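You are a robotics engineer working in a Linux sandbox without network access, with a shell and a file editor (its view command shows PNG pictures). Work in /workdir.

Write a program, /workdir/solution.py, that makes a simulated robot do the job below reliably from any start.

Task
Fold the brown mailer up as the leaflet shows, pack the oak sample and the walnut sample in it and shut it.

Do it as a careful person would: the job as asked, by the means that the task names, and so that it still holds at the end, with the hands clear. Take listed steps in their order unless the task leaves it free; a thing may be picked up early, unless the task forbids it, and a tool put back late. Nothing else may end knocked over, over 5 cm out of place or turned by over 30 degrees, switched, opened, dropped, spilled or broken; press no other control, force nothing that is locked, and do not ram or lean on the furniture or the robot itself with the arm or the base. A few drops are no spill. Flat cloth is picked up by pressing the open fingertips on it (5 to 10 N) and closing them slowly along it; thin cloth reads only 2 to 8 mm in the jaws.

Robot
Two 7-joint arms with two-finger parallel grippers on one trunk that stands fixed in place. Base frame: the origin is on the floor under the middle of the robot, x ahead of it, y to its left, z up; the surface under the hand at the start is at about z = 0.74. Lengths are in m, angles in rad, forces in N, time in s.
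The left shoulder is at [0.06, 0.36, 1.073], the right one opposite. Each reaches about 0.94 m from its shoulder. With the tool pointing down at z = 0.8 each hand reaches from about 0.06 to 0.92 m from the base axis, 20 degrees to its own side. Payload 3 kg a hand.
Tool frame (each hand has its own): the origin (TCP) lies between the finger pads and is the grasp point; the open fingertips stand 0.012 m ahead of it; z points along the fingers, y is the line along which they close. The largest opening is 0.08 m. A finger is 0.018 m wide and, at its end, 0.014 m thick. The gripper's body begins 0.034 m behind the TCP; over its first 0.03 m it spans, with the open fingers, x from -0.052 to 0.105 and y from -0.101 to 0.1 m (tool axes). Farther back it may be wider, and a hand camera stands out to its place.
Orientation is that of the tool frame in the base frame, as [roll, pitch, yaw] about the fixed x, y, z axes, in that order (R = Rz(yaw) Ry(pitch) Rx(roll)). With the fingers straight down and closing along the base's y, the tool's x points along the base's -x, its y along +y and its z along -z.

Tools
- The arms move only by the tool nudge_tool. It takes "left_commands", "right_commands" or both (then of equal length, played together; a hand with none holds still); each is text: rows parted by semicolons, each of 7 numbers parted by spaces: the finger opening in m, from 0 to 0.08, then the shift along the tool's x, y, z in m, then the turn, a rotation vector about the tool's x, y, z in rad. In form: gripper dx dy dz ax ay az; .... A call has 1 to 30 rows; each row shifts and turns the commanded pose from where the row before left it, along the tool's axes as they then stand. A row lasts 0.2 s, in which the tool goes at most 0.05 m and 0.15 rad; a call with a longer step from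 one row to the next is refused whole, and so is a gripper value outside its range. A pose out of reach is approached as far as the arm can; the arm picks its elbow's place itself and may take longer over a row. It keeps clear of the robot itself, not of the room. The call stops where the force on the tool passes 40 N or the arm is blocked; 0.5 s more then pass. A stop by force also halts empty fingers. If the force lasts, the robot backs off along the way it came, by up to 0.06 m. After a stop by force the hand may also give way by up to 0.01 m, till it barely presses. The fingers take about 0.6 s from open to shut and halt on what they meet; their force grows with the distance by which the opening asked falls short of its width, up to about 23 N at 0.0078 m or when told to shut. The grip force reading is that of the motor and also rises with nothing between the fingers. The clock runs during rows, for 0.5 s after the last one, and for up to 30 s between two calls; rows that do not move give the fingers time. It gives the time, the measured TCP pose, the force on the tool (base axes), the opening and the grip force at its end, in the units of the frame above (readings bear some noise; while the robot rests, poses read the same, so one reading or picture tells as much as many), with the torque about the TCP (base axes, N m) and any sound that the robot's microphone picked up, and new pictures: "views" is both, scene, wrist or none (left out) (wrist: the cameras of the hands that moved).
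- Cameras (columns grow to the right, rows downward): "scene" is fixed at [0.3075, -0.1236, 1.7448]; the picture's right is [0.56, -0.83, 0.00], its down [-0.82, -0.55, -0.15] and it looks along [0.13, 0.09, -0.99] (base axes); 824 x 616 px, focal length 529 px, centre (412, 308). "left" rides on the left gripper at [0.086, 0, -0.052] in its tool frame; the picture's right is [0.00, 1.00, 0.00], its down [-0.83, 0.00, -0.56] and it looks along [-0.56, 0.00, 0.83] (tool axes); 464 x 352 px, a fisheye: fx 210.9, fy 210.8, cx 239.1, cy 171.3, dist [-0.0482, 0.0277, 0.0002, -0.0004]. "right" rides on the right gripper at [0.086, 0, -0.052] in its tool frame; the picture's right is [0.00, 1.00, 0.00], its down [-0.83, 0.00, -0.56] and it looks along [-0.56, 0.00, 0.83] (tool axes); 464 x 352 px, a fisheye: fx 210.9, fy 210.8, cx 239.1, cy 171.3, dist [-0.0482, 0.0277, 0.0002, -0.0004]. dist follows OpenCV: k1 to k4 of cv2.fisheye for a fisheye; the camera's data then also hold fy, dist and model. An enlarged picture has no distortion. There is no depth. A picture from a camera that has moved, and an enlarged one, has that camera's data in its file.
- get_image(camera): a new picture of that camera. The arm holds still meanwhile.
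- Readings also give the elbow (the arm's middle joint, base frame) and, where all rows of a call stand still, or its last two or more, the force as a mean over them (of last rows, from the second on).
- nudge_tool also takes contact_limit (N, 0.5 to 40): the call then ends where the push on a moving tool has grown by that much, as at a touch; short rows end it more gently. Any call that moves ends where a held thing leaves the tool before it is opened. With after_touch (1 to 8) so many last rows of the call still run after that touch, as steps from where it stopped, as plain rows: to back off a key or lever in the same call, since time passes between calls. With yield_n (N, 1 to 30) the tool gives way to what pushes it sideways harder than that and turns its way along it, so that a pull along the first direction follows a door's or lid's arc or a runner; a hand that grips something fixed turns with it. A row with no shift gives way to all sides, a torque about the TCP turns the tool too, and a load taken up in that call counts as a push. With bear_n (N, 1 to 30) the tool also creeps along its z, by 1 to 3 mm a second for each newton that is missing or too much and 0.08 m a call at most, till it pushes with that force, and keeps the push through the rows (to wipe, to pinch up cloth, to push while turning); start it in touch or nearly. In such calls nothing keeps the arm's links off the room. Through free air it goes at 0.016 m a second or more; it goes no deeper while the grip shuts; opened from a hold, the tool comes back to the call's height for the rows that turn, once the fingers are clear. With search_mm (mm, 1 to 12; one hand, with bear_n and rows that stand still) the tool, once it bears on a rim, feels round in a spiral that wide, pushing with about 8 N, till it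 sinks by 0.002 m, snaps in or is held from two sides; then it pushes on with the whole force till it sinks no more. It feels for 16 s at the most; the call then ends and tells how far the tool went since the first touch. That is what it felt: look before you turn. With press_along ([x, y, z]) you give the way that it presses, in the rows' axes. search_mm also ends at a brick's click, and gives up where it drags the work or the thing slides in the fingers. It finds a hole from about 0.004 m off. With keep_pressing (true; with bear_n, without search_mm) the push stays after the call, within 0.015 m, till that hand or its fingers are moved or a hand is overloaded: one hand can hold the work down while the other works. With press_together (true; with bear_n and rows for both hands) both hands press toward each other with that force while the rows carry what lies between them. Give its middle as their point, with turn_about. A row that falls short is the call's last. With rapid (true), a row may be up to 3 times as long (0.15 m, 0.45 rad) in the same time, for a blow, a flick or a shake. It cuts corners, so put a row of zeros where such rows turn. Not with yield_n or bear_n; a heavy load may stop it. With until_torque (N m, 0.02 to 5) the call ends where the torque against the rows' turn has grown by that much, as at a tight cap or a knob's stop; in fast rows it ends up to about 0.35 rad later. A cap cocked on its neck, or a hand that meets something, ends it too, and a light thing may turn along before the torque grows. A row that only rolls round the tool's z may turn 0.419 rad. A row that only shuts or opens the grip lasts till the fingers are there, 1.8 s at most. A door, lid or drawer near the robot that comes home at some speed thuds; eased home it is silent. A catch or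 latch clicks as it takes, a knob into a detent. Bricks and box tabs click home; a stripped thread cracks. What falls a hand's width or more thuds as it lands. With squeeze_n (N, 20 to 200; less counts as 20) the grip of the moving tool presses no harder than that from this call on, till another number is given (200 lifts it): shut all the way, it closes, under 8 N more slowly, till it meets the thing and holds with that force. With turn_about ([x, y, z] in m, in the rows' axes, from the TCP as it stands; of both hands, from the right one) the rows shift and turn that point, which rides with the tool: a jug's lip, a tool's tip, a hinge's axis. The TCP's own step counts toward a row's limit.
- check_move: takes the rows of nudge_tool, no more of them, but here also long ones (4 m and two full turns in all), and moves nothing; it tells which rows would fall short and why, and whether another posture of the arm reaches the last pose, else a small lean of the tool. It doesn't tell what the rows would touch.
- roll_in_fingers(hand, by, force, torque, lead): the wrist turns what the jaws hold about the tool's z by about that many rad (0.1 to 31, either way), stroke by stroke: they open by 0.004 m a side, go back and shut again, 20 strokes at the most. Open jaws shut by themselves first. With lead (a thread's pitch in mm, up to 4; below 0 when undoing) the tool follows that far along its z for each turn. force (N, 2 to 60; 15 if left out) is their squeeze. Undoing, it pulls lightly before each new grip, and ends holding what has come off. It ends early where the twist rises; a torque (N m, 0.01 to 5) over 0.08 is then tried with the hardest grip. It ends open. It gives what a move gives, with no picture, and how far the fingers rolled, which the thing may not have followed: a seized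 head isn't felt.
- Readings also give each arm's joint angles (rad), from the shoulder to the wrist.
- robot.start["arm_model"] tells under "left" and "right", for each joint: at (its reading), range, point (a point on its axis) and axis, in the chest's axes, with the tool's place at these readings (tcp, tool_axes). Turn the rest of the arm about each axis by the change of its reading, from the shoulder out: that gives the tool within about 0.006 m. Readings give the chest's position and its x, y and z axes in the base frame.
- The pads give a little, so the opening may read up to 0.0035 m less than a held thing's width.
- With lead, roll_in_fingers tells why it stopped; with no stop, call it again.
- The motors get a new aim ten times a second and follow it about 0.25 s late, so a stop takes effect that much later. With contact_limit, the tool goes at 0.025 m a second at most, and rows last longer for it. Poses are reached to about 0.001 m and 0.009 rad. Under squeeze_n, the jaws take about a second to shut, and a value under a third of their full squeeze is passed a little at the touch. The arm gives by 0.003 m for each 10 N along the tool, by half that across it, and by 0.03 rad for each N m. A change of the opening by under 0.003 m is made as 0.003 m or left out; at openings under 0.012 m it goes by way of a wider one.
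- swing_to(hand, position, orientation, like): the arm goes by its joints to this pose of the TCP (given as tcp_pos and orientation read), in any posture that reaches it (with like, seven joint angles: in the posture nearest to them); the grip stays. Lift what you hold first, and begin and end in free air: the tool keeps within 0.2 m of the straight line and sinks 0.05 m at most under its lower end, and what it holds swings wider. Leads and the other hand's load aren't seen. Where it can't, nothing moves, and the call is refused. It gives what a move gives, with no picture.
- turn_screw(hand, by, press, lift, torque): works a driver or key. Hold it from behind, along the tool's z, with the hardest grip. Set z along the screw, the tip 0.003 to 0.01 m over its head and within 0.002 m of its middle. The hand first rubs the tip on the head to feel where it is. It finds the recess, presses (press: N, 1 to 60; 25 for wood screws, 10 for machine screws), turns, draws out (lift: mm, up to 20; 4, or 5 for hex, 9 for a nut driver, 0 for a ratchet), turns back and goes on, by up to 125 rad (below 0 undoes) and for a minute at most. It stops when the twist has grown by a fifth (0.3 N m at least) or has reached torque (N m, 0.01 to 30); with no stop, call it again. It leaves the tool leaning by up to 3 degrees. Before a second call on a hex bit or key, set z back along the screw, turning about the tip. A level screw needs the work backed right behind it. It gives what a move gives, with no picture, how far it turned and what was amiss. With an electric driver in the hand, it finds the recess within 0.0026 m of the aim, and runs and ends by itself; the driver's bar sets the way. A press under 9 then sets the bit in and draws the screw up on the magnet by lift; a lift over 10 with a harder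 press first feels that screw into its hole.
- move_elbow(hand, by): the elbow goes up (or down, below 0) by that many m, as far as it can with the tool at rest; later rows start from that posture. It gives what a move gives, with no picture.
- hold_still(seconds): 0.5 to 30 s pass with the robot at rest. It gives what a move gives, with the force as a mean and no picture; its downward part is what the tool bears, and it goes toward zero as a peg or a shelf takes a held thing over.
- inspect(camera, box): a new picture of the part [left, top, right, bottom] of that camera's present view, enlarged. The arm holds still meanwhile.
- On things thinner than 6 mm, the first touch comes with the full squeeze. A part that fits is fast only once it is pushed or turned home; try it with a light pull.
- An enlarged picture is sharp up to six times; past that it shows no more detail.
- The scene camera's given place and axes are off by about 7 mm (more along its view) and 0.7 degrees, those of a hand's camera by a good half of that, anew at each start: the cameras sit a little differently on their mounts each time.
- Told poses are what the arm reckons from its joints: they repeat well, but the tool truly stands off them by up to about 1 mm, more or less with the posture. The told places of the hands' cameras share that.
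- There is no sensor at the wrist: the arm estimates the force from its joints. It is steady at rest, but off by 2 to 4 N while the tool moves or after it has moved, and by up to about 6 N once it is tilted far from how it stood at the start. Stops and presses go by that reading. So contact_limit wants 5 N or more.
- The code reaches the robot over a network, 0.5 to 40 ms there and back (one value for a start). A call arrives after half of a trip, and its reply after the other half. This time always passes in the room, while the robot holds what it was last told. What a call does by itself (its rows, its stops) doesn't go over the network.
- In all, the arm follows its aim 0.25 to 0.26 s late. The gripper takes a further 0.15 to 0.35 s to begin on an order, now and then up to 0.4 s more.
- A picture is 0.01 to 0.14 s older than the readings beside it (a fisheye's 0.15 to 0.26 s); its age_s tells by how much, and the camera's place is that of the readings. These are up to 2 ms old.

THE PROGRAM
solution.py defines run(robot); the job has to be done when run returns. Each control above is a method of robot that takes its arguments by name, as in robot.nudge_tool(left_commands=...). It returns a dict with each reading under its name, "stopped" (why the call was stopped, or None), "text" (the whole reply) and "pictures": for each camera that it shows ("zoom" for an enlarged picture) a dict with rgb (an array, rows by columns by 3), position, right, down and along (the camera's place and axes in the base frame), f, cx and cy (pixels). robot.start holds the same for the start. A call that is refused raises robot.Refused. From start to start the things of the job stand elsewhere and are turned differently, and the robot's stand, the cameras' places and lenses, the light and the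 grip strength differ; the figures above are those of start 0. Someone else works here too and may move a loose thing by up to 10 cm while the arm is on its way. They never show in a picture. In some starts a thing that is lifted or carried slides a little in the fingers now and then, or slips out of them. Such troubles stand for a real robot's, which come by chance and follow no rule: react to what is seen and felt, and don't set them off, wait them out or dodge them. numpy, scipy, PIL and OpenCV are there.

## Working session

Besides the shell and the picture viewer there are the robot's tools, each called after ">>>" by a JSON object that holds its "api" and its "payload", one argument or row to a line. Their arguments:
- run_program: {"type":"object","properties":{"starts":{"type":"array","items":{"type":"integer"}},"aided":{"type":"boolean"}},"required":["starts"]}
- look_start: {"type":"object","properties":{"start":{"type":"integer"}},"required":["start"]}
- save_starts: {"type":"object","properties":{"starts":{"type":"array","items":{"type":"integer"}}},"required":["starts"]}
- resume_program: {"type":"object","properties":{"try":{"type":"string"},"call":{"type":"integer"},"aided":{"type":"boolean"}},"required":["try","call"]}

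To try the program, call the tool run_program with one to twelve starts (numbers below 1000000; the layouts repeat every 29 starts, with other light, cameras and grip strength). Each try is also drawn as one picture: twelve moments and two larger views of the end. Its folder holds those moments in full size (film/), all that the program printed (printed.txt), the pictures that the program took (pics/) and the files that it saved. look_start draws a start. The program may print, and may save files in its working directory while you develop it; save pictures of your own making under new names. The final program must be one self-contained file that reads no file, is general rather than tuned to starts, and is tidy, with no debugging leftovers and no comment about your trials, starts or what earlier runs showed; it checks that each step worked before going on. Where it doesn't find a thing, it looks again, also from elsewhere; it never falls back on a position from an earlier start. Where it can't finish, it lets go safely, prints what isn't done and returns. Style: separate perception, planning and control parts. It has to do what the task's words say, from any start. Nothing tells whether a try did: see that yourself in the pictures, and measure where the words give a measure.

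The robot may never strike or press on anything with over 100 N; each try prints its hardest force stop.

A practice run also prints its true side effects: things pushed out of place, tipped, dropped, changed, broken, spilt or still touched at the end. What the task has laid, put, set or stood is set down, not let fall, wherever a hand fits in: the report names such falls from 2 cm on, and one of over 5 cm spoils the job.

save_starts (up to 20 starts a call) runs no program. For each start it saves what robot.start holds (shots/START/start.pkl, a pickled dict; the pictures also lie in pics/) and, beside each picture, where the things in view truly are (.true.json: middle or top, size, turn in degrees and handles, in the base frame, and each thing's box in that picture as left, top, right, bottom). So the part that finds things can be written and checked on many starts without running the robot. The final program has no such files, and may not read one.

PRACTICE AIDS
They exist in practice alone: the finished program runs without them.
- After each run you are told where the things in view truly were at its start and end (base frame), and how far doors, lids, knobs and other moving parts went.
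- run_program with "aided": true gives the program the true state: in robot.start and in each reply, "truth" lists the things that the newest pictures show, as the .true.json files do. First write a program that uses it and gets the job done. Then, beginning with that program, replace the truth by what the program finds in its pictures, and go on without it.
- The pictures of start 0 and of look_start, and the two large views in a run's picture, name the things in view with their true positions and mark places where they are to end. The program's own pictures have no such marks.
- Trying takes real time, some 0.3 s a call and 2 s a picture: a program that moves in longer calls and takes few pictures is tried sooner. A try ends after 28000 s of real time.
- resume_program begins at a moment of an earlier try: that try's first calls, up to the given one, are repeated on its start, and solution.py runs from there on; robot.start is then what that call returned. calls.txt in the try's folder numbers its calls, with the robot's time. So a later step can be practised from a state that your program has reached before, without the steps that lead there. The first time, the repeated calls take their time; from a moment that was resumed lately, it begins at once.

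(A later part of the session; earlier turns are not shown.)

```bash
cd /workdir; ls; ls dev; cat dev/lib.py; cat dev/plan.py
```

```text
dev
pics
runs
shots
solution.py
start0
__pycache__
arm.py
geo.py
lay.py
lib.py
mont.py
plan.py
rect.py
stages.py
import numpy as np, cv2
from scipy.spatial.transform import Rotation as Rot
np.set_printoptions(precision=4,suppress=True,linewidth=200)
def V(*a): return np.array(a,float)
def unit(v):
    v=np.asarray(v,float); return v/np.linalg.norm(v)
def rot(axis,deg): return Rot.from_rotvec(unit(axis)*np.radians(deg)).as_matrix()
X,Y,Z=np.eye(3)
def frame(z,x):
    z=unit(z); x=unit(np.asarray(x,float)-z*np.dot(x,z)); return np.c_[x,np.cross(z,x),z]
HANDS=('left','right')
class Rig:
    def __init__(s,robot):
        s.strict=True; s.robot=robot; s.r=robot.start; s.p={}; s.R={}; s.g={}
        for h in HANDS:
            s.sync(h); s.g[h]=float(np.clip(s.r[h+'_gripper_width'],0,.08))
            if s.g[h]<.004: s.g[h]=0.
    def meas(s,h):
        return np.array(s.r[h+'_tcp_pos'],float),Rot.from_euler('xyz',s.r[h+'_orientation']).as_matrix()
    def sync(s,h): s.p[h],s.R[h]=s.meas(h)
    def force(s,h): return np.array(s.r[h+'_force'])
    def rows(s,ways,step=.04,turn=.13):
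        """ways: hand-> list of (p,R,g); None keeps"""
        n=max(len(w) for w in ways.values()); out={h:[] for h in ways}
        cur={h:(s.p[h],s.R[h],s.g[h]) for h in ways}
        for i in range(n):
            nxt={}; k=1
            for h,w in ways.items():
                t=w[i] if i<len(w) and w[i] is not None else (None,None,None)
                t=tuple(t)+(None,)*(3-len(t))
                nxt[h]=tuple(c if a is None else a for a,c in zip(t,cur[h]))
                k=max(k,np.linalg.norm(nxt[h][0]-cur[h][0])/step,Rot.from_matrix(cur[h][1].T@nxt[h][1]).magnitude()/turn)
            k=int(np.ceil(k-1e-9))
            for h in ways:
                p0,R0,g0=cur[h]; p1,R1,g1=nxt[h]; w=Rot.from_matrix(R0.T@R1).as_rotvec()
                for j in range(1,k+1):
                    out[h].append((p0+(p1-p0)*j/k,R0@Rot.from_rotvec(w*j/k).as_matrix(),g1))
            cur=nxt
        return out
    def text(s,h,poses):
        p,R=s.p[h],s.R[h]; t=[]
        for q,Q,g in poses:
            t.append(' '.join('%.6f'%a for a in [g,*(R.T@(q-p)),*Rot.from_matrix(R.T@Q).as_rotvec()])); p,R=q,Q
        return ';'.join(t)
    def go(s,step=.04,turn=.13,**kw):
        ways={h:kw.pop(h) for h in HANDS if h in kw}
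        rows=s.rows(ways,step,turn); n=len(next(iter(rows.values())))
        views=kw.pop('views',None)
        for i in range(0,n,30):
            a={h+'_commands':s.text(h,rows[h][i:i+30]) for h in rows}
            if views and i+30>=n: a['views']=views
            s.r=s.robot.nudge_tool(**a,**kw)
            for h in rows: s.p[h],s.R[h],s.g[h]=rows[h][i:i+30][-1]
            notes=[l for l in s.r['text'].split('\n') if not l.startswith(('time','left_','right_','chest','left joints','right joints','truth','stops so'))]
            if notes and not s.r['stopped']: print('NOTE',notes)
            if any('out of reach' in l for l in notes): raise SystemExit
            for h in rows:
                if np.linalg.norm(s.meas(h)[0]-s.p[h])>.012 and not s.r['stopped'] and not kw: print('SHORT',h,(s.meas(h)[0]-s.p[h])*1e3)
            if s.r['stopped']:
                print('STOP',s.r['stopped'][:110])
                for h in HANDS: s.sync(h)
                if s.strict and 'contact_limit' not in kw: s.show('at stop'); print(angles(s.r)); raise SystemExit
                return s.r['stopped']
            if 'bear_n' in kw or 'yield_n' in kw:
                for h in rows: s.sync(h)
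    def show(s,tag='',hands=HANDS):
        t='%-10s t=%.1f'%(tag,s.r['time'])
        for h in hands:
            p,R=s.meas(h)
            t+=' | %s z%.4f err(mm)%s a%.3f F%s w%.4f'%(h[0],p[2],np.round((p-s.p[h])*1e3,1),Rot.from_matrix(R.T@s.R[h]).magnitude(),s.force(h),s.r[h+'_gripper_width'])
        print(t)
def things(r):
    t=r.get('truth',[])
    if isinstance(t,dict): t=t.get('things',t)
    return {a['name']:a for a in t}
def angles(r):
    sh=lambda k:''.join(w[0] for w in k.split()[2:]) if k!='brown mailer lid' else 'lid'
    T=things(r); m=T.get('brown mailer')
    return ' '.join('%s=%.0f'%(sh(k),a['now']) for k,a in sorted(T.items()) if 'now' in a and 'mailer' in k)+(' @%s %s tilt %s'%(m['centre'],m['yaw'],m['tilt']) if m else '')
class Box:
    """blank frame in mm; poses given by the fingertip face centre"""
    def __init__(s,c,yaw,z=.7403):
        s.o=V(c[0],c[1],z); s.R=rot(Z,yaw); s.yaw=yaw
    def pt(s,*p): return s.o+s.R@(np.array(p,float).ravel()*1e-3)
    def pose(s,tip,R,g=None):
        R=s.R@R; return (s.pt(*tip)-R[:,2]*.012,R,None if g is None else g*1e-3)
    def loc(s,p): return s.R.T@(np.asarray(p)-s.o)*1e3
def box_from_truth(r):
    T=things(r); c=np.array(T['brown mailer']['centre']); yaw=T['brown mailer']['yaw']
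    return Box(c,yaw)
def sd(a): return np.sin(np.radians(a))
def cd(a): return np.cos(np.radians(a))
def ang(r):
    sh=lambda k:''.join(w[0] for w in k.split()[2:]) if k!='brown mailer lid' else 'lid'
    return {sh(k):a['now'] for k,a in things(r).items() if 'now' in a and 'mailer' in k}
def check(g,**ways):
    return g.robot.check_move(**{h+'_commands':g.text(h,[(w[0],w[1],0.) for w in ws]) for h,ws in ways.items()})
def lean(deg,az,cam):
    """tool whose body leans by deg toward azimuth az (deg); cam: azimuth of the camera side when upright"""
    d=V(cd(az),sd(az),0); return rot(np.cross(Z,d),deg)@frame(-Z,V(cd(cam),sd(cam),0))
PIV={'front wall':(0,-56.5),'back wall':(0,56.5),'left outer wall':(-93.3,0),'right outer wall':(93.3,0)}
FLAT={'lid':(0,117.5),'tuck flap':(0,227.1),'left wall top':(-154.3,0),'right wall top':(154.3,0),'left inner wall':(-161.1,0),'right inner wall':(161.1,0),
 'left back ear':(-89.8,87.8),'right back ear':(89.8,87.8),'left front ear':(-89.8,-87.8),'right front ear':(89.8,-87.8),'left lid wing':(-82,170.8),'right lid wing':(82,170.8)}
def true_box(r):
    T=things(r); m=T['brown mailer']; a=[(0,0)]; b=[m['centre'][:2]]
    for k,p in {**PIV,**FLAT}.items():
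        t=T.get('brown mailer '+k)
        if t and (k in PIV or t['pivot'][2]<.7425): a.append(p); b.append(t['pivot'][:2])
    a=np.array(a)*1e-3; b=np.array(b)
    if len(a)<3: return Box(m['centre'],m['yaw'])
    A=a-a.mean(0); Bm=b-b.mean(0)
    yaw=np.degrees(np.arctan2((A[:,0]*Bm[:,1]-A[:,1]*Bm[:,0]).sum(),(A*Bm).sum()))
    return Box(b.mean(0)-rot(Z,yaw)[:2,:2]@a.mean(0),yaw)
"""hand paths in the blank frame (mm): waypoints are (fingertip centre, R, opening)"""
from lib import *
def corner(p,R,cx=0,cy=0,g=0):
    """waypoint that puts the fingertip point (cx,cy) at p"""
    return (np.asarray(p,float)-R[:,0]*cx-R[:,1]*cy,R,g)
def up(w,h): return (w[0]+Z*h,w[1],w[2])
def off(w,*d): return (w[0]+V(*d),w[1],w[2])
M=np.diag([-1.,1,1])
def mirror(w): return (M@w[0],M@w[1]@np.diag([1.,-1,1]),w[2])
def grip(w,g): return (w[0],w[1],g)
def press_at(u,v,R,g=0,z=3):
    low=min((R[:,0]*a+R[:,1]*b)[2] for a in (-9,9) for b in (-14-g/2,14+g/2))
    return (V(u,v,z-low),R,g)
def rng(a,b,step): return np.linspace(a,b,int(np.ceil(abs(b-a)/step))+1)
def chain(hinge,out,lengths,angles):
    """end of a row of panels (mid thickness), its direction and its upper normal"""
    t=np.cumsum(angles); p=hinge+sum(l*(out*cd(q)+Z*sd(q)) for l,q in zip(lengths,t))
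    return p,out*cd(t[-1])+Z*sd(t[-1]),Z*cd(t[-1])-out*sd(t[-1])
def touch(p,R,inward,depth,g=0):
    """the finger's face that looks inward meets p, depth mm above the tip"""
    a=R.T@inward
    if abs(a[0])>abs(a[1]): return corner(p+R[:,2]*depth,R,9*np.sign(a[0]),0,g)
    return corner(p+R[:,2]*depth,R,0,(14+g/2)*np.sign(a[1]),g)
# front wall
FW_HOLD=press_at(-25,15,lean(42,90,-90))
FWH=V(42,-56.5,1.5)
def fw_first(a,k):
    e,d,n=chain(FWH,-Y,[60.3],[a]); return touch(e+1.5*n-k*d,lean(10,90,0),Y,3.05)
def fw_push(a,k=5,m=0):
    R=lean(np.interp(a,(50,100,130,145),(0,33,33,26)),-90,0); e,d,n=chain(FWH,-Y,[60.3],[a])
    edge=e-k*d-1.5*n+R[:,2]*m
    face=FWH+np.interp(a,(75,130),(50,48))*d-1.5*n
    t=np.clip((a-62)/13,0,1)
    return corner(edge*(1-t)+face*t,R,0,14*np.sign(R[1,1]))
# back wall
def side_hold(s,u=180,v=0): return press_at(s*u,v,lean(22,90-90*s,90-90*s),60)
BWL=(61,109.6,53.9)
LID_HOLD=side_hold(-1,60,170)
def tf_first(a,k):
    e,d,n=chain(V(25,227.1,1.5),Y,[53.9],[a]); return touch(e+1.5*n-k*d,lean(14,-90,0),-Y,3.05)
def bw_push(a,k=0,m=10,t0=18):
    b=np.interp(a,(0,15,110,140),(0,13,13,7)); c=t0+np.interp(a,(0,15,110,140),(0,9,9,0)); u=np.interp(a,(15,70),(-40,15))
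    lam=np.interp(a,(20,70),(0,25)); R=rot(Y,np.interp(a,(15,60),(0,12)))@lean(lam,90,-90)
    if a<=90:
        e,d,n=chain(V(u,56.5,1.5),Y,BWL,(a,b,c)); w=np.clip((a+b+c+lam-75)/15,0,1)
        p=e-1.5*n-k*Y+m*((1-w)*lean(lam,90,-90)[:,2]-w*d)
    else:
        s=m+np.interp(a,(90,135),(0,110))
        e,d,n=chain(V(u,56.5,1.5),Y,(61,109.6-max(0,s-53.9),max(0,53.9-s)),(a,b,c)); p=e-1.5*n
    return corner(p,R,9,0)
# ears
def ear_dirs(a,s):
    """s: -1 front, 1 back; direction along the ear and normal of its outer face"""
    return V(cd(a),-s*sd(a),0),V(sd(a),s*cd(a),0)
def front_ear(a,back=0):
    e,m=ear_dirs(a,-1); R=lean(15,0,-90)
    return (V(89.8,-59,27)+np.interp(a,(0,90,150),(42,37,33))*e+(1.5+14*abs(m[0])+9*abs(m[1]))*m-Y*back,R,0)
def back_ear(a,back=0,g=72):
    e,m=ear_dirs(a,1); t=np.clip(a,0,90); R=rot(Z,-t)@lean(np.interp(t,(15,60),(24,10)),0,0); mt=ear_dirs(t,1)[1]
    p=V(89.8,61,31)+np.interp(a,(0,90,150),(32,34,38))*e+1.5*m+Y*back
    return (p+9*unit(R[:,0]*(1,1,0))-g/2*mt,R,g)
```

```bash
cd /workdir; cat dev/stages.py; cat dev/arm.py; cat dev/geo.py; cat solution.py
```

```text
from plan import *
import time
from arm import ARM,gap
T0=time.time()
class Job:
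    def __init__(s,robot):
        s.robot=robot; s.g=Rig(robot); s.A={}; s.B=true_box(robot.start)
    def look(s):
        s.B=true_box(s.g.r)
    def st(s,t,*keys,h=None):
        g=s.g; s.A.update(ang(g.r)); m=things(g.r).get('brown mailer'); o='%-7s t%.0f '%(t,g.r['time'])
        for k in ([h] if h else HANDS):
            p,R=g.meas(k); o+='%s%s F%s '%(k[0],np.round(s.B.loc(p+R[:,2]*.012)).astype(int),np.round(s.B.R.T@g.force(k)).astype(int))
        a=ang(g.r); o+=' '.join('%s=%s'%(k,'%.0f'%a[k] if k in a else '?') for k in keys)
        if m: o+=' @%s %.0f/%s'%(np.round(s.B.loc(m['centre']))[:2].astype(int),m['yaw']-s.B.yaw,m['tilt'])
        print(' '.join(o.split()))
    def qs(s,t=''):
        q={h:np.array(s.g.r[h+'_joint angles']) for h in HANDS}
        print('  q',t,*[np.round(q[h],2).tolist() for h in HANDS],gap(*[ARM[h].caps(q[h]) for h in HANDS]))
    def mv(s,step=.04,**kw):
        for h in HANDS:
            if h in kw: kw[h]=[None if w is None else s.B.pose(*w) for w in kw[h]]
        return s.g.go(step=step,**kw)
    def do(s,side,work=None,hold=None,**kw):
        """paths are written for a worker on the right (side=1)"""
        f=(lambda w:w) if side>0 else mirror
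        for h,ws in zip(('right','left')[::side],(work,hold)):
            if ws is not None: kw[h]=[None if w is None else f(w) for w in ws]
        return s.mv(**kw)
    def hold(s,t): s.g.r=s.robot.hold_still(seconds=t)
    def here(s,h):
        R=s.g.R[h]; return (s.B.loc(s.g.p[h]+R[:,2]*.012),s.B.R.T@R,s.g.g[h]*1e3)
    def front(s):
        H=FW_HOLD; w0=fw_first(0,-7)
        s.mv(left=[up(H,130),up(H,9)],right=[off(w0,0,-10,130),up(w0,9)])
        s.mv(left=[up(H,-4),off(H,0,-2,-8.5)],right=[up(w0,2),up(w0,-.8)],step=.002,views='wrist'); s.st('hold')
        s.mv(right=[up(fw_first(0,4),-.8)],step=.003)
        s.mv(right=[fw_first(a,4+min(a,15)/10) for a in rng(0,33,3)],step=.003); s.st('33','fw')
        w1=fw_push(0,-7)
        s.mv(right=[fw_first(a,3+a/15) for a in rng(29,13,4)]+[fw_first(10,-7),up(w1,2)],step=.004); s.st('rel','fw')
        s.mv(right=[fw_push(a,5,np.interp(a,(10,50),(8,6))) for a in range(10,60,5)],step=.003); s.st('55','fw')
        s.mv(right=[fw_push(a,4,9) for a in range(60,151,5)],step=.005); s.st('150','fw','rfe')
        s.hold(15); s.st('held','fw','rfe')
        s.mv(right=[fw_push(a,0,9) for a in range(135,60,-10)]+[off(fw_push(65,0,9),0,-5,30)],step=.01); s.st('rel','fw','rfe')
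        s.mv(left=[up(H,20),up(H,110)],right=[off(fw_push(65,0,9),60,0,100)],views='scene')
    def tuck(s):
        H=LID_HOLD; w0=tf_first(0,-7)
        s.do(-1,hold=[off(H,-60,-100,130),up(H,110)],work=[(V(100,100,150),w0[1],0),off(w0,0,-20,100)])
        s.do(-1,work=[up(w0,9)],hold=[up(H,9)])
        s.do(-1,hold=[up(H,-4),off(H,0,2,-8)],work=[up(w0,2),up(w0,-.8)],step=.002,views='wrist'); s.st('hold')
        s.do(-1,work=[up(tf_first(0,4),-.8)],step=.003)
        s.do(-1,work=[tf_first(a,4+min(a,15)/10) for a in rng(0,45,3)],step=.003); s.st('45','tf','lid')
        s.do(-1,work=[tf_first(a,3+a/20) for a in rng(41,17,4)]+[tf_first(14,-7)],step=.004); s.st('rel','tf','lid')
        s.do(-1,hold=[up(H,10),up(H,90)],work=[off(tf_first(14,-7),0,0,20),off(tf_first(14,-7),0,-20,80)],views='wrist')
    def back(s):
        H=side_hold(-1); w0=bw_push(0,-8,15); K=('bw','lid','tf','row')
        s.do(-1,hold=[up(H,90),up(H,9)],work=[off(w0,40,-10,90),up(w0,9)])
        s.do(-1,hold=[up(H,-6)],work=[w0],step=.002,views='wrist'); s.st('hold',*K)
        s.do(-1,work=[bw_push(0,3,15)]+[bw_push(a,3,15) for a in (1,2,3,5)],step=.004); s.st('5',*K)
        s.do(-1,work=[bw_push(a,np.interp(a,(5,12),(3,0)),15) for a in (7,9,12,15,20,25,30)],step=.01,views='scene'); s.st('30',*K)
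        s.do(-1,work=[bw_push(a,0,np.interp(a,(30,60),(15,20))) for a in range(35,61,5)],step=.015); s.st('60',*K)
        s.do(-1,work=[bw_push(a,0,20) for a in range(65,101,5)],step=.015,views='scene'); s.st('100',*K)
        s.do(-1,work=[bw_push(a,0,20) for a in range(104,149,4)],step=.015,views='scene'); s.st('148',*K,'lbe')
        s.hold(15); s.st('held',*K,'lbe')
        s.do(-1,work=[bw_push(a,0,20) for a in range(140,59,-8)]+[off(bw_push(60,0,20),0,10,40)],step=.03,views='scene'); s.st('rel',*K,'lbe')
        s.do(-1,hold=[up(H,20),up(H,110)],work=[off(bw_push(60,0,20),200,-50,40)],views='scene'); s.st('end',*K,'fw')
    def press(s,side,H,n=24):
        """the holder stands 9 mm over H"""
        h=('left','right')[side<0]; f0=s.g.force(h)[2]; d=n/3.3
        s.do(side,hold=[up(H,-d)],step=.002); f=s.g.force(h)[2]-f0
        if f<n-4: s.do(side,hold=[up(H,-d-(n-f)/3.3)],step=.002)
        print('press',round(f),round(s.g.force(h)[2]-f0))
    def ears(s,side):
        H=side_hold(-1); c='lr'[side>0]; K=(c+'fe',c+'be','fw','bw','lid'); w0=off(back_ear(0),0,7,0)
        s.do(side,hold=[up(H,110),up(H,9)],work=[off(w0,80,-20,120),off(w0,45,0,10)])
        s.press(side,H,20)
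        s.do(side,work=[off(w0,25,0,0),w0,back_ear(0)],step=.015)
        s.do(side,work=[back_ear(a) for a in rng(7.5,90,7.5)],step=.015,turn=.14,views='wrist'); s.st('b90',*K)
        s.do(side,work=[back_ear(a,np.interp(a,(110,160),(0,4))) for a in rng(100,160,10)],step=.01,views='wrist'); s.st('b160',*K)
        s.hold(8); s.st('held',*K); w0=off(front_ear(0),0,-12,0); b=back_ear(90)
        s.do(side,work=[back_ear(a) for a in rng(150,90,20)]+[off(b,18,0,0),off(b,18,-15,50)],step=.02,views='wrist'); s.st('rel',*K)
        s.do(side,work=[up(w0,55),w0,front_ear(0)],step=.025)
        s.do(side,work=[front_ear(a) for a in rng(10,90,10)],step=.01,views='wrist'); s.st('f90',*K)
        s.do(side,work=[front_ear(a,np.interp(a,(110,160),(0,4))) for a in rng(100,160,10)],step=.01,views='wrist'); s.st('f160',*K)
        s.hold(8); s.st('held',*K)
        s.do(side,work=[front_ear(a) for a in rng(150,70,20)]+[off(front_ear(70),20,0,50)],step=.025,views='wrist'); s.st('rel',*K)
        s.do(side,hold=[up(H,20),up(H,110)],work=[off(front_ear(70),100,0,100)],views='scene'); s.st('end',*K)
"""arm kinematics and a capsule model (base frame, m)"""
from lib import *
import pickle
_S=pickle.load(open('/workdir/shots/0/start.pkl','rb'))
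def expm(w,a):
    K=np.array([[0,-w[2],w[1]],[w[2],0,-w[0]],[-w[1],w[0],0]]); return np.eye(3)+np.sin(a)*K+(1-np.cos(a))*K@K
class Arm:
    def __init__(s,h,start=_S):
        m=start['arm_model'][h]; c=np.array(start['chest position'])
        s.q0=np.array(m['at']); s.lim=np.array(m['range']); s.P=np.array(m['point'])+c; s.W=np.array([unit(a) for a in m['axis']]); s.t=np.array(m['tcp'])+c
        u,_,vt=np.linalg.svd(np.array(m['tool_axes']).T); s.T=u@vt
    def fk(s,q):
        R=np.eye(3); t=np.zeros(3); P=[]; W=[]
        for p,w,a in zip(s.P,s.W,q-s.q0):
            P.append(R@p+t); W.append(R@w); Q=expm(w,a); t=R@(p-Q@p)+t; R=R@Q
        return R@s.t+t,R@s.T,np.array(P),np.array(W)
    def ik(s,p,R,q,pull=None,n=60):
        q=np.array(q,float)
        for i in range(n):
            t,T,P,W=s.fk(q); e=np.r_[p-t,.3*Rot.from_matrix(R@T.T).as_rotvec()]; J=np.r_[np.cross(W,t-P).T,.3*W.T]
            Ji=J.T@np.linalg.inv(J@J.T+1e-5*np.eye(6)); d=Ji@e
            if pull is not None and i<n-8: d+=(np.eye(7)-Ji@J)@pull(q)
            elif np.abs(e).max()<1e-5: break
            q=np.clip(q+d*min(1,.3/max(np.abs(d).max(),1e-9)),s.lim[:,0],s.lim[:,1])
        return q,np.linalg.norm(e)
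    def caps(s,q):
        t,T,P,W=s.fk(q); w=P[4]; a6=W[5]; f=W[4]; z=T[:,2]; o=t-z*.207
        return {'upper':(P[0],P[2],.065),'elbow':(P[3]-W[3]*.06,P[3]+W[3]*.06,.062),'fore':(P[3],w+f*.2,.06),'plate':(w+f*.2+a6*.075,w+a6*.1,.035),
                'hub':(w-a6*.0,w+a6*.08,.052),'l6':(w,o,.05),'l7':(o-z*.04,t-z*.13,.046),'body':(t-z*.065-T[:,1]*.07,t-z*.065+T[:,1]*.07,.035)}
def segd(a,b,c,d):
    t=np.linspace(0,1,14)[:,None]; A=a+(b-a)*t; B=c+(d-c)*t
    return np.linalg.norm(A[:,None]-B[None],axis=2).min()
def gap(C,D): return min((round(1e3*(segd(*a[:2],*b[:2])-a[2]-b[2])),i,j) for i,a in C.items() for j,b in D.items())
ARM={h:Arm(h) for h in HANDS}
"""offline geometry in the blank frame, mm"""
from lib import *
from scipy.spatial import ConvexHull
def uniq(a):
    o=[]
    for v in a:
        v=v/np.linalg.norm(v)
        if not any(abs(v@w)>.999 for w in o): o.append(v)
    return np.array(o)
class Cv:
    def __init__(s,v,n=None,e=None,f=None):
        s.v=np.array(v,float)
        if n is None:
            h=ConvexHull(s.v); n=uniq(h.equations[:,:3]); e=[]; f=[]
            for i,nb in enumerate(h.neighbors):
                for j in nb:
                    if j>i and h.equations[i,:3]@h.equations[j,:3]<.999: e.append(np.cross(h.equations[i,:3],h.equations[j,:3]))
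            e=uniq(e); seen=[]
            for q in h.equations:
                if any(np.allclose(q,w,atol=1e-6) for w in seen): continue
                seen.append(q); idx=np.where(abs(s.v@q[:3]+q[3])<1e-6)[0]; c=s.v[idx].mean(0); a=unit(s.v[idx[0]]-c); b=np.cross(q[:3],a)
                f.append(idx[np.argsort(np.arctan2((s.v[idx]-c)@b,(s.v[idx]-c)@a))])
        s.n,s.e,s.f=n,e,f; s.c=s.v.mean(0); s.r=np.linalg.norm(s.v-s.c,axis=1).max()
    def at(s,R,t): return Cv(s.v@R.T+t,s.n@R.T,s.e@R.T,s.f)
def sep(a,b):
    d=np.linalg.norm(a.c-b.c)-a.r-b.r
    if d>40: return d
    x=np.cross(a.e[:,None],b.e[None]).reshape(-1,3); l=np.linalg.norm(x,axis=1); ax=np.r_[a.n,b.n,x[l>1e-3]/l[l>1e-3,None]]
    A=a.v@ax.T; B=b.v@ax.T
    return np.maximum(A.min(0)-B.max(0),B.min(0)-A.max(0)).max()
def box(x,y,z): return Cv([(a,b,c) for a in x for b in y for c in z])
def cyl(r,z,n=10): return Cv([(r*cd(a),r*sd(a),c) for a in np.arange(n)*360/n for c in z])
TIP={s:box((-9,9),(0,14*s),(-4,12)) for s in (1,-1)}
DIA={s:Cv([(x,y*s,z) for x in (-9,9) for y,z in ((0,-4),(14,-4),(10,-20),(24,-20))]) for s in (1,-1)}
ROOT={s:box((-10,10),(10*s,24*s),(-34,-20)) for s in (1,-1)}
BODY={'body':box((-21,21),(-101,101),(-100,-34)),'mid':box((-32,32),(-45,45),(-104,-75)),'cam':box((-15,15),(-22,22),(-14,14)).at(rot(Y,-34),V(90,0,-62)),
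      'strut':Cv([(x,y,z) for y in (-12,12) for x,z in ((20,-98),(20,-82),(90,-62),(95,-80))]),'bbox':box((-52,-20),(-25,25),(-79,-41)),'l7':cyl(46,(-165,-104)),'l6':cyl(60,(-260,-165))}
def hand(tip,R,g=0):
    t=np.asarray(tip,float)-R[:,2]*12; o={k:c.at(R,t) for k,c in BODY.items()}
    for s,n in ((1,'+'),(-1,'-')):
        for k,d in (('tip',TIP),('dia',DIA),('root',ROOT)): o[k+n]=d[s].at(R,t+R[:,1]*s*g/2)
    return o
def rect(u,v): return [(a,b) for a in u for b in v]
EAR=[(90.5,114.5),(116.3,112.7),(141.6,98.3),(141.6,63),(138,58.7),(90.5,58.5)]
WING=[(82.5,119),(89.7,120.7),(96,123),(106.8,130.6),(116,140),(133,165.4),(133,201.3),(82.6,220)]
TUCK=[(77,227.1),(77,257),(75.6,267),(71,274),(63.5,279),(55,281)]
PAN={'base':(None,None,None,rect((-93.3,93.3),(-56.5,56.5))),
 'fw':('base',(0,-56.5),-X,rect((-89.7,89.7),(-116.8,-56.5))),'bw':('base',(0,56.5),X,rect((-89.7,89.7),(117.5,56.5))),
 'lid':('bw',(0,117.5),X,rect((-82.4,82.4),(117.5,227.1))),'tf':('lid',(0,227.1),X,TUCK+[(-a,b) for a,b in TUCK])}
for n,s in (('r',1),('l',-1)):
    m=lambda P,t=1:[(a*s,b*t) for a,b in P]; ax=-Y*s
    PAN[n+'fe']=('fw',(89.8*s,0),ax,m(EAR,-1)); PAN[n+'be']=('bw',(89.8*s,0),ax,m(EAR)); PAN[n+'lw']=('lid',(82*s,0),ax,m(WING))
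    PAN[n+'ow']=('base',(93.3*s,0),ax,m(rect((94,154.3),(-57.6,57.6)))); PAN[n+'wt']=(n+'ow',(154.3*s,0),ax,m(rect((154.3,161.1),(-53.5,53.5))))
    PAN[n+'iw']=(n+'wt',(161.1*s,0),ax,m([(161.1,53.2),(161.1,-53.2),(218.8,50.3),(218.8,-50.3)]))
    for t in (1,-1): PAN[n+'tab%d'%t]=(n+'iw',(161.1*s,0),ax,m([(218.8,17.5),(218.8,41),(222,20.5),(222,38)],t))
SHAPE={k:Cv([(a,b,z) for a,b in p[3] for z in (0,3)]) for k,p in PAN.items()}
def frames(A):
    T={'base':(np.eye(3),np.zeros(3))}
    for k,(par,pv,ax,_) in PAN.items():
        if par is None: continue
        R0,t0=T[par]; R=rot(ax,A.get(k,0)); p=V(*pv,1.5); T[k]=(R0@R,R0@(p-R@p)+t0)
    return T
def panels(A): return {k:SHAPE[k].at(*T) for k,T in frames(A).items()}
def near(A,B,lim=8):
    o=[(sep(a,b),i,j) for i,a in A.items() for j,b in B.items()]
    return sorted((round(float(d),1),i,j) for d,i,j in o if d<lim)
def table(H,lim=6): return sorted((round(float(c.v[:,2].min()),1),k,'table') for k,c in H.items() if c.v[:,2].min()<lim)
def report(tag,A,*hs,lim=5):
    P=panels(A); H=[hand(*h) for h in hs]; f=lambda L:' '.join('%s/%s:%g'%(i,j,d) for d,i,j in L[:5])
    t='%s'%tag
    for i,h in enumerate(H): t+=' | h%d '%i+f(sorted(near(h,P,lim)+table(h,lim)))
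    if len(H)==2: t+=' | hh '+f(near(H[0],H[1],25)[:3])
    print(t)
def draw(A,hs,views=((90,0),(0,0),(-50,35)),size=420,scale=1.,c=(0,20,90)):
    objs=[(c_,(120,170,210)) for c_ in panels(A).values()]
    for h,col in zip(hs,((200,200,255),(255,210,190))): objs+=[(c_,col) for c_ in hand(*h).values()]
    out=[]
    for az,el in views:
        d=-V(cd(az-90)*cd(el),sd(az-90)*cd(el),sd(el)); r=unit(np.cross(d,Z)); dn=np.cross(d,r); im=np.full((size,size,3),255,np.uint8); zb=np.full((size,size),1e9)
        yy,xx=np.mgrid[:size,:size]
        for o,col in objs:
            q=(o.v-c)@np.c_[r,dn,d]; q[:,:2]=q[:,:2]*scale+size/2
            for f in o.f:
                p=q[f]; n=np.cross(p[1]-p[0],p[2]-p[0])
                if abs(n[2])<1e-6: continue
                m=np.zeros((size,size),np.uint8); cv2.fillConvexPoly(m,np.round(p[:,:2]).astype(np.int32),1); cv2.polylines(m,[np.round(p[:,:2]).astype(np.int32)],True,2)
                i=np.nonzero(m); z=np.clip(p[0,2]-(n[0]*(i[1]-p[0,0])+n[1]*(i[0]-p[0,1]))/n[2],p[:,2].min(),p[:,2].max()); ok=z<zb[i]+.3; j=(i[0][ok],i[1][ok])
                zb[j]=z[ok]; im[j]=np.where((m[j]==2)[:,None],40,np.array(col)*(.6+.4*abs(unit(n)[2])))
        if el==0: y=int(size/2+c[2]*scale); im[y]=(0,160,0)
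        out.append(im)
    return np.hstack(out)
import sys; sys.path.insert(0,'/workdir/dev')
from stages import *
def run(robot):
    j=Job(robot); j.qs('stuck'); g=j.g
    print(ARM['left'].fk(np.array(g.r['left_joint angles']))[0],g.r['left_tcp_pos'],g.r['left_elbow'],g.r['right_elbow'])
    for h in HANDS:
        g.r=robot.move_elbow(hand=h,by=.3); j.qs(h); print(g.r['time'],g.r[h+'_elbow'],[l for l in g.r['text'].split('\n') if not l.startswith(('left_','right_','chest','time','truth'))])
    j.st('x','bw'); j.mv(left=[up(j.here('left'),1)],views='both'); j.st('x','bw','lbe','row')
```

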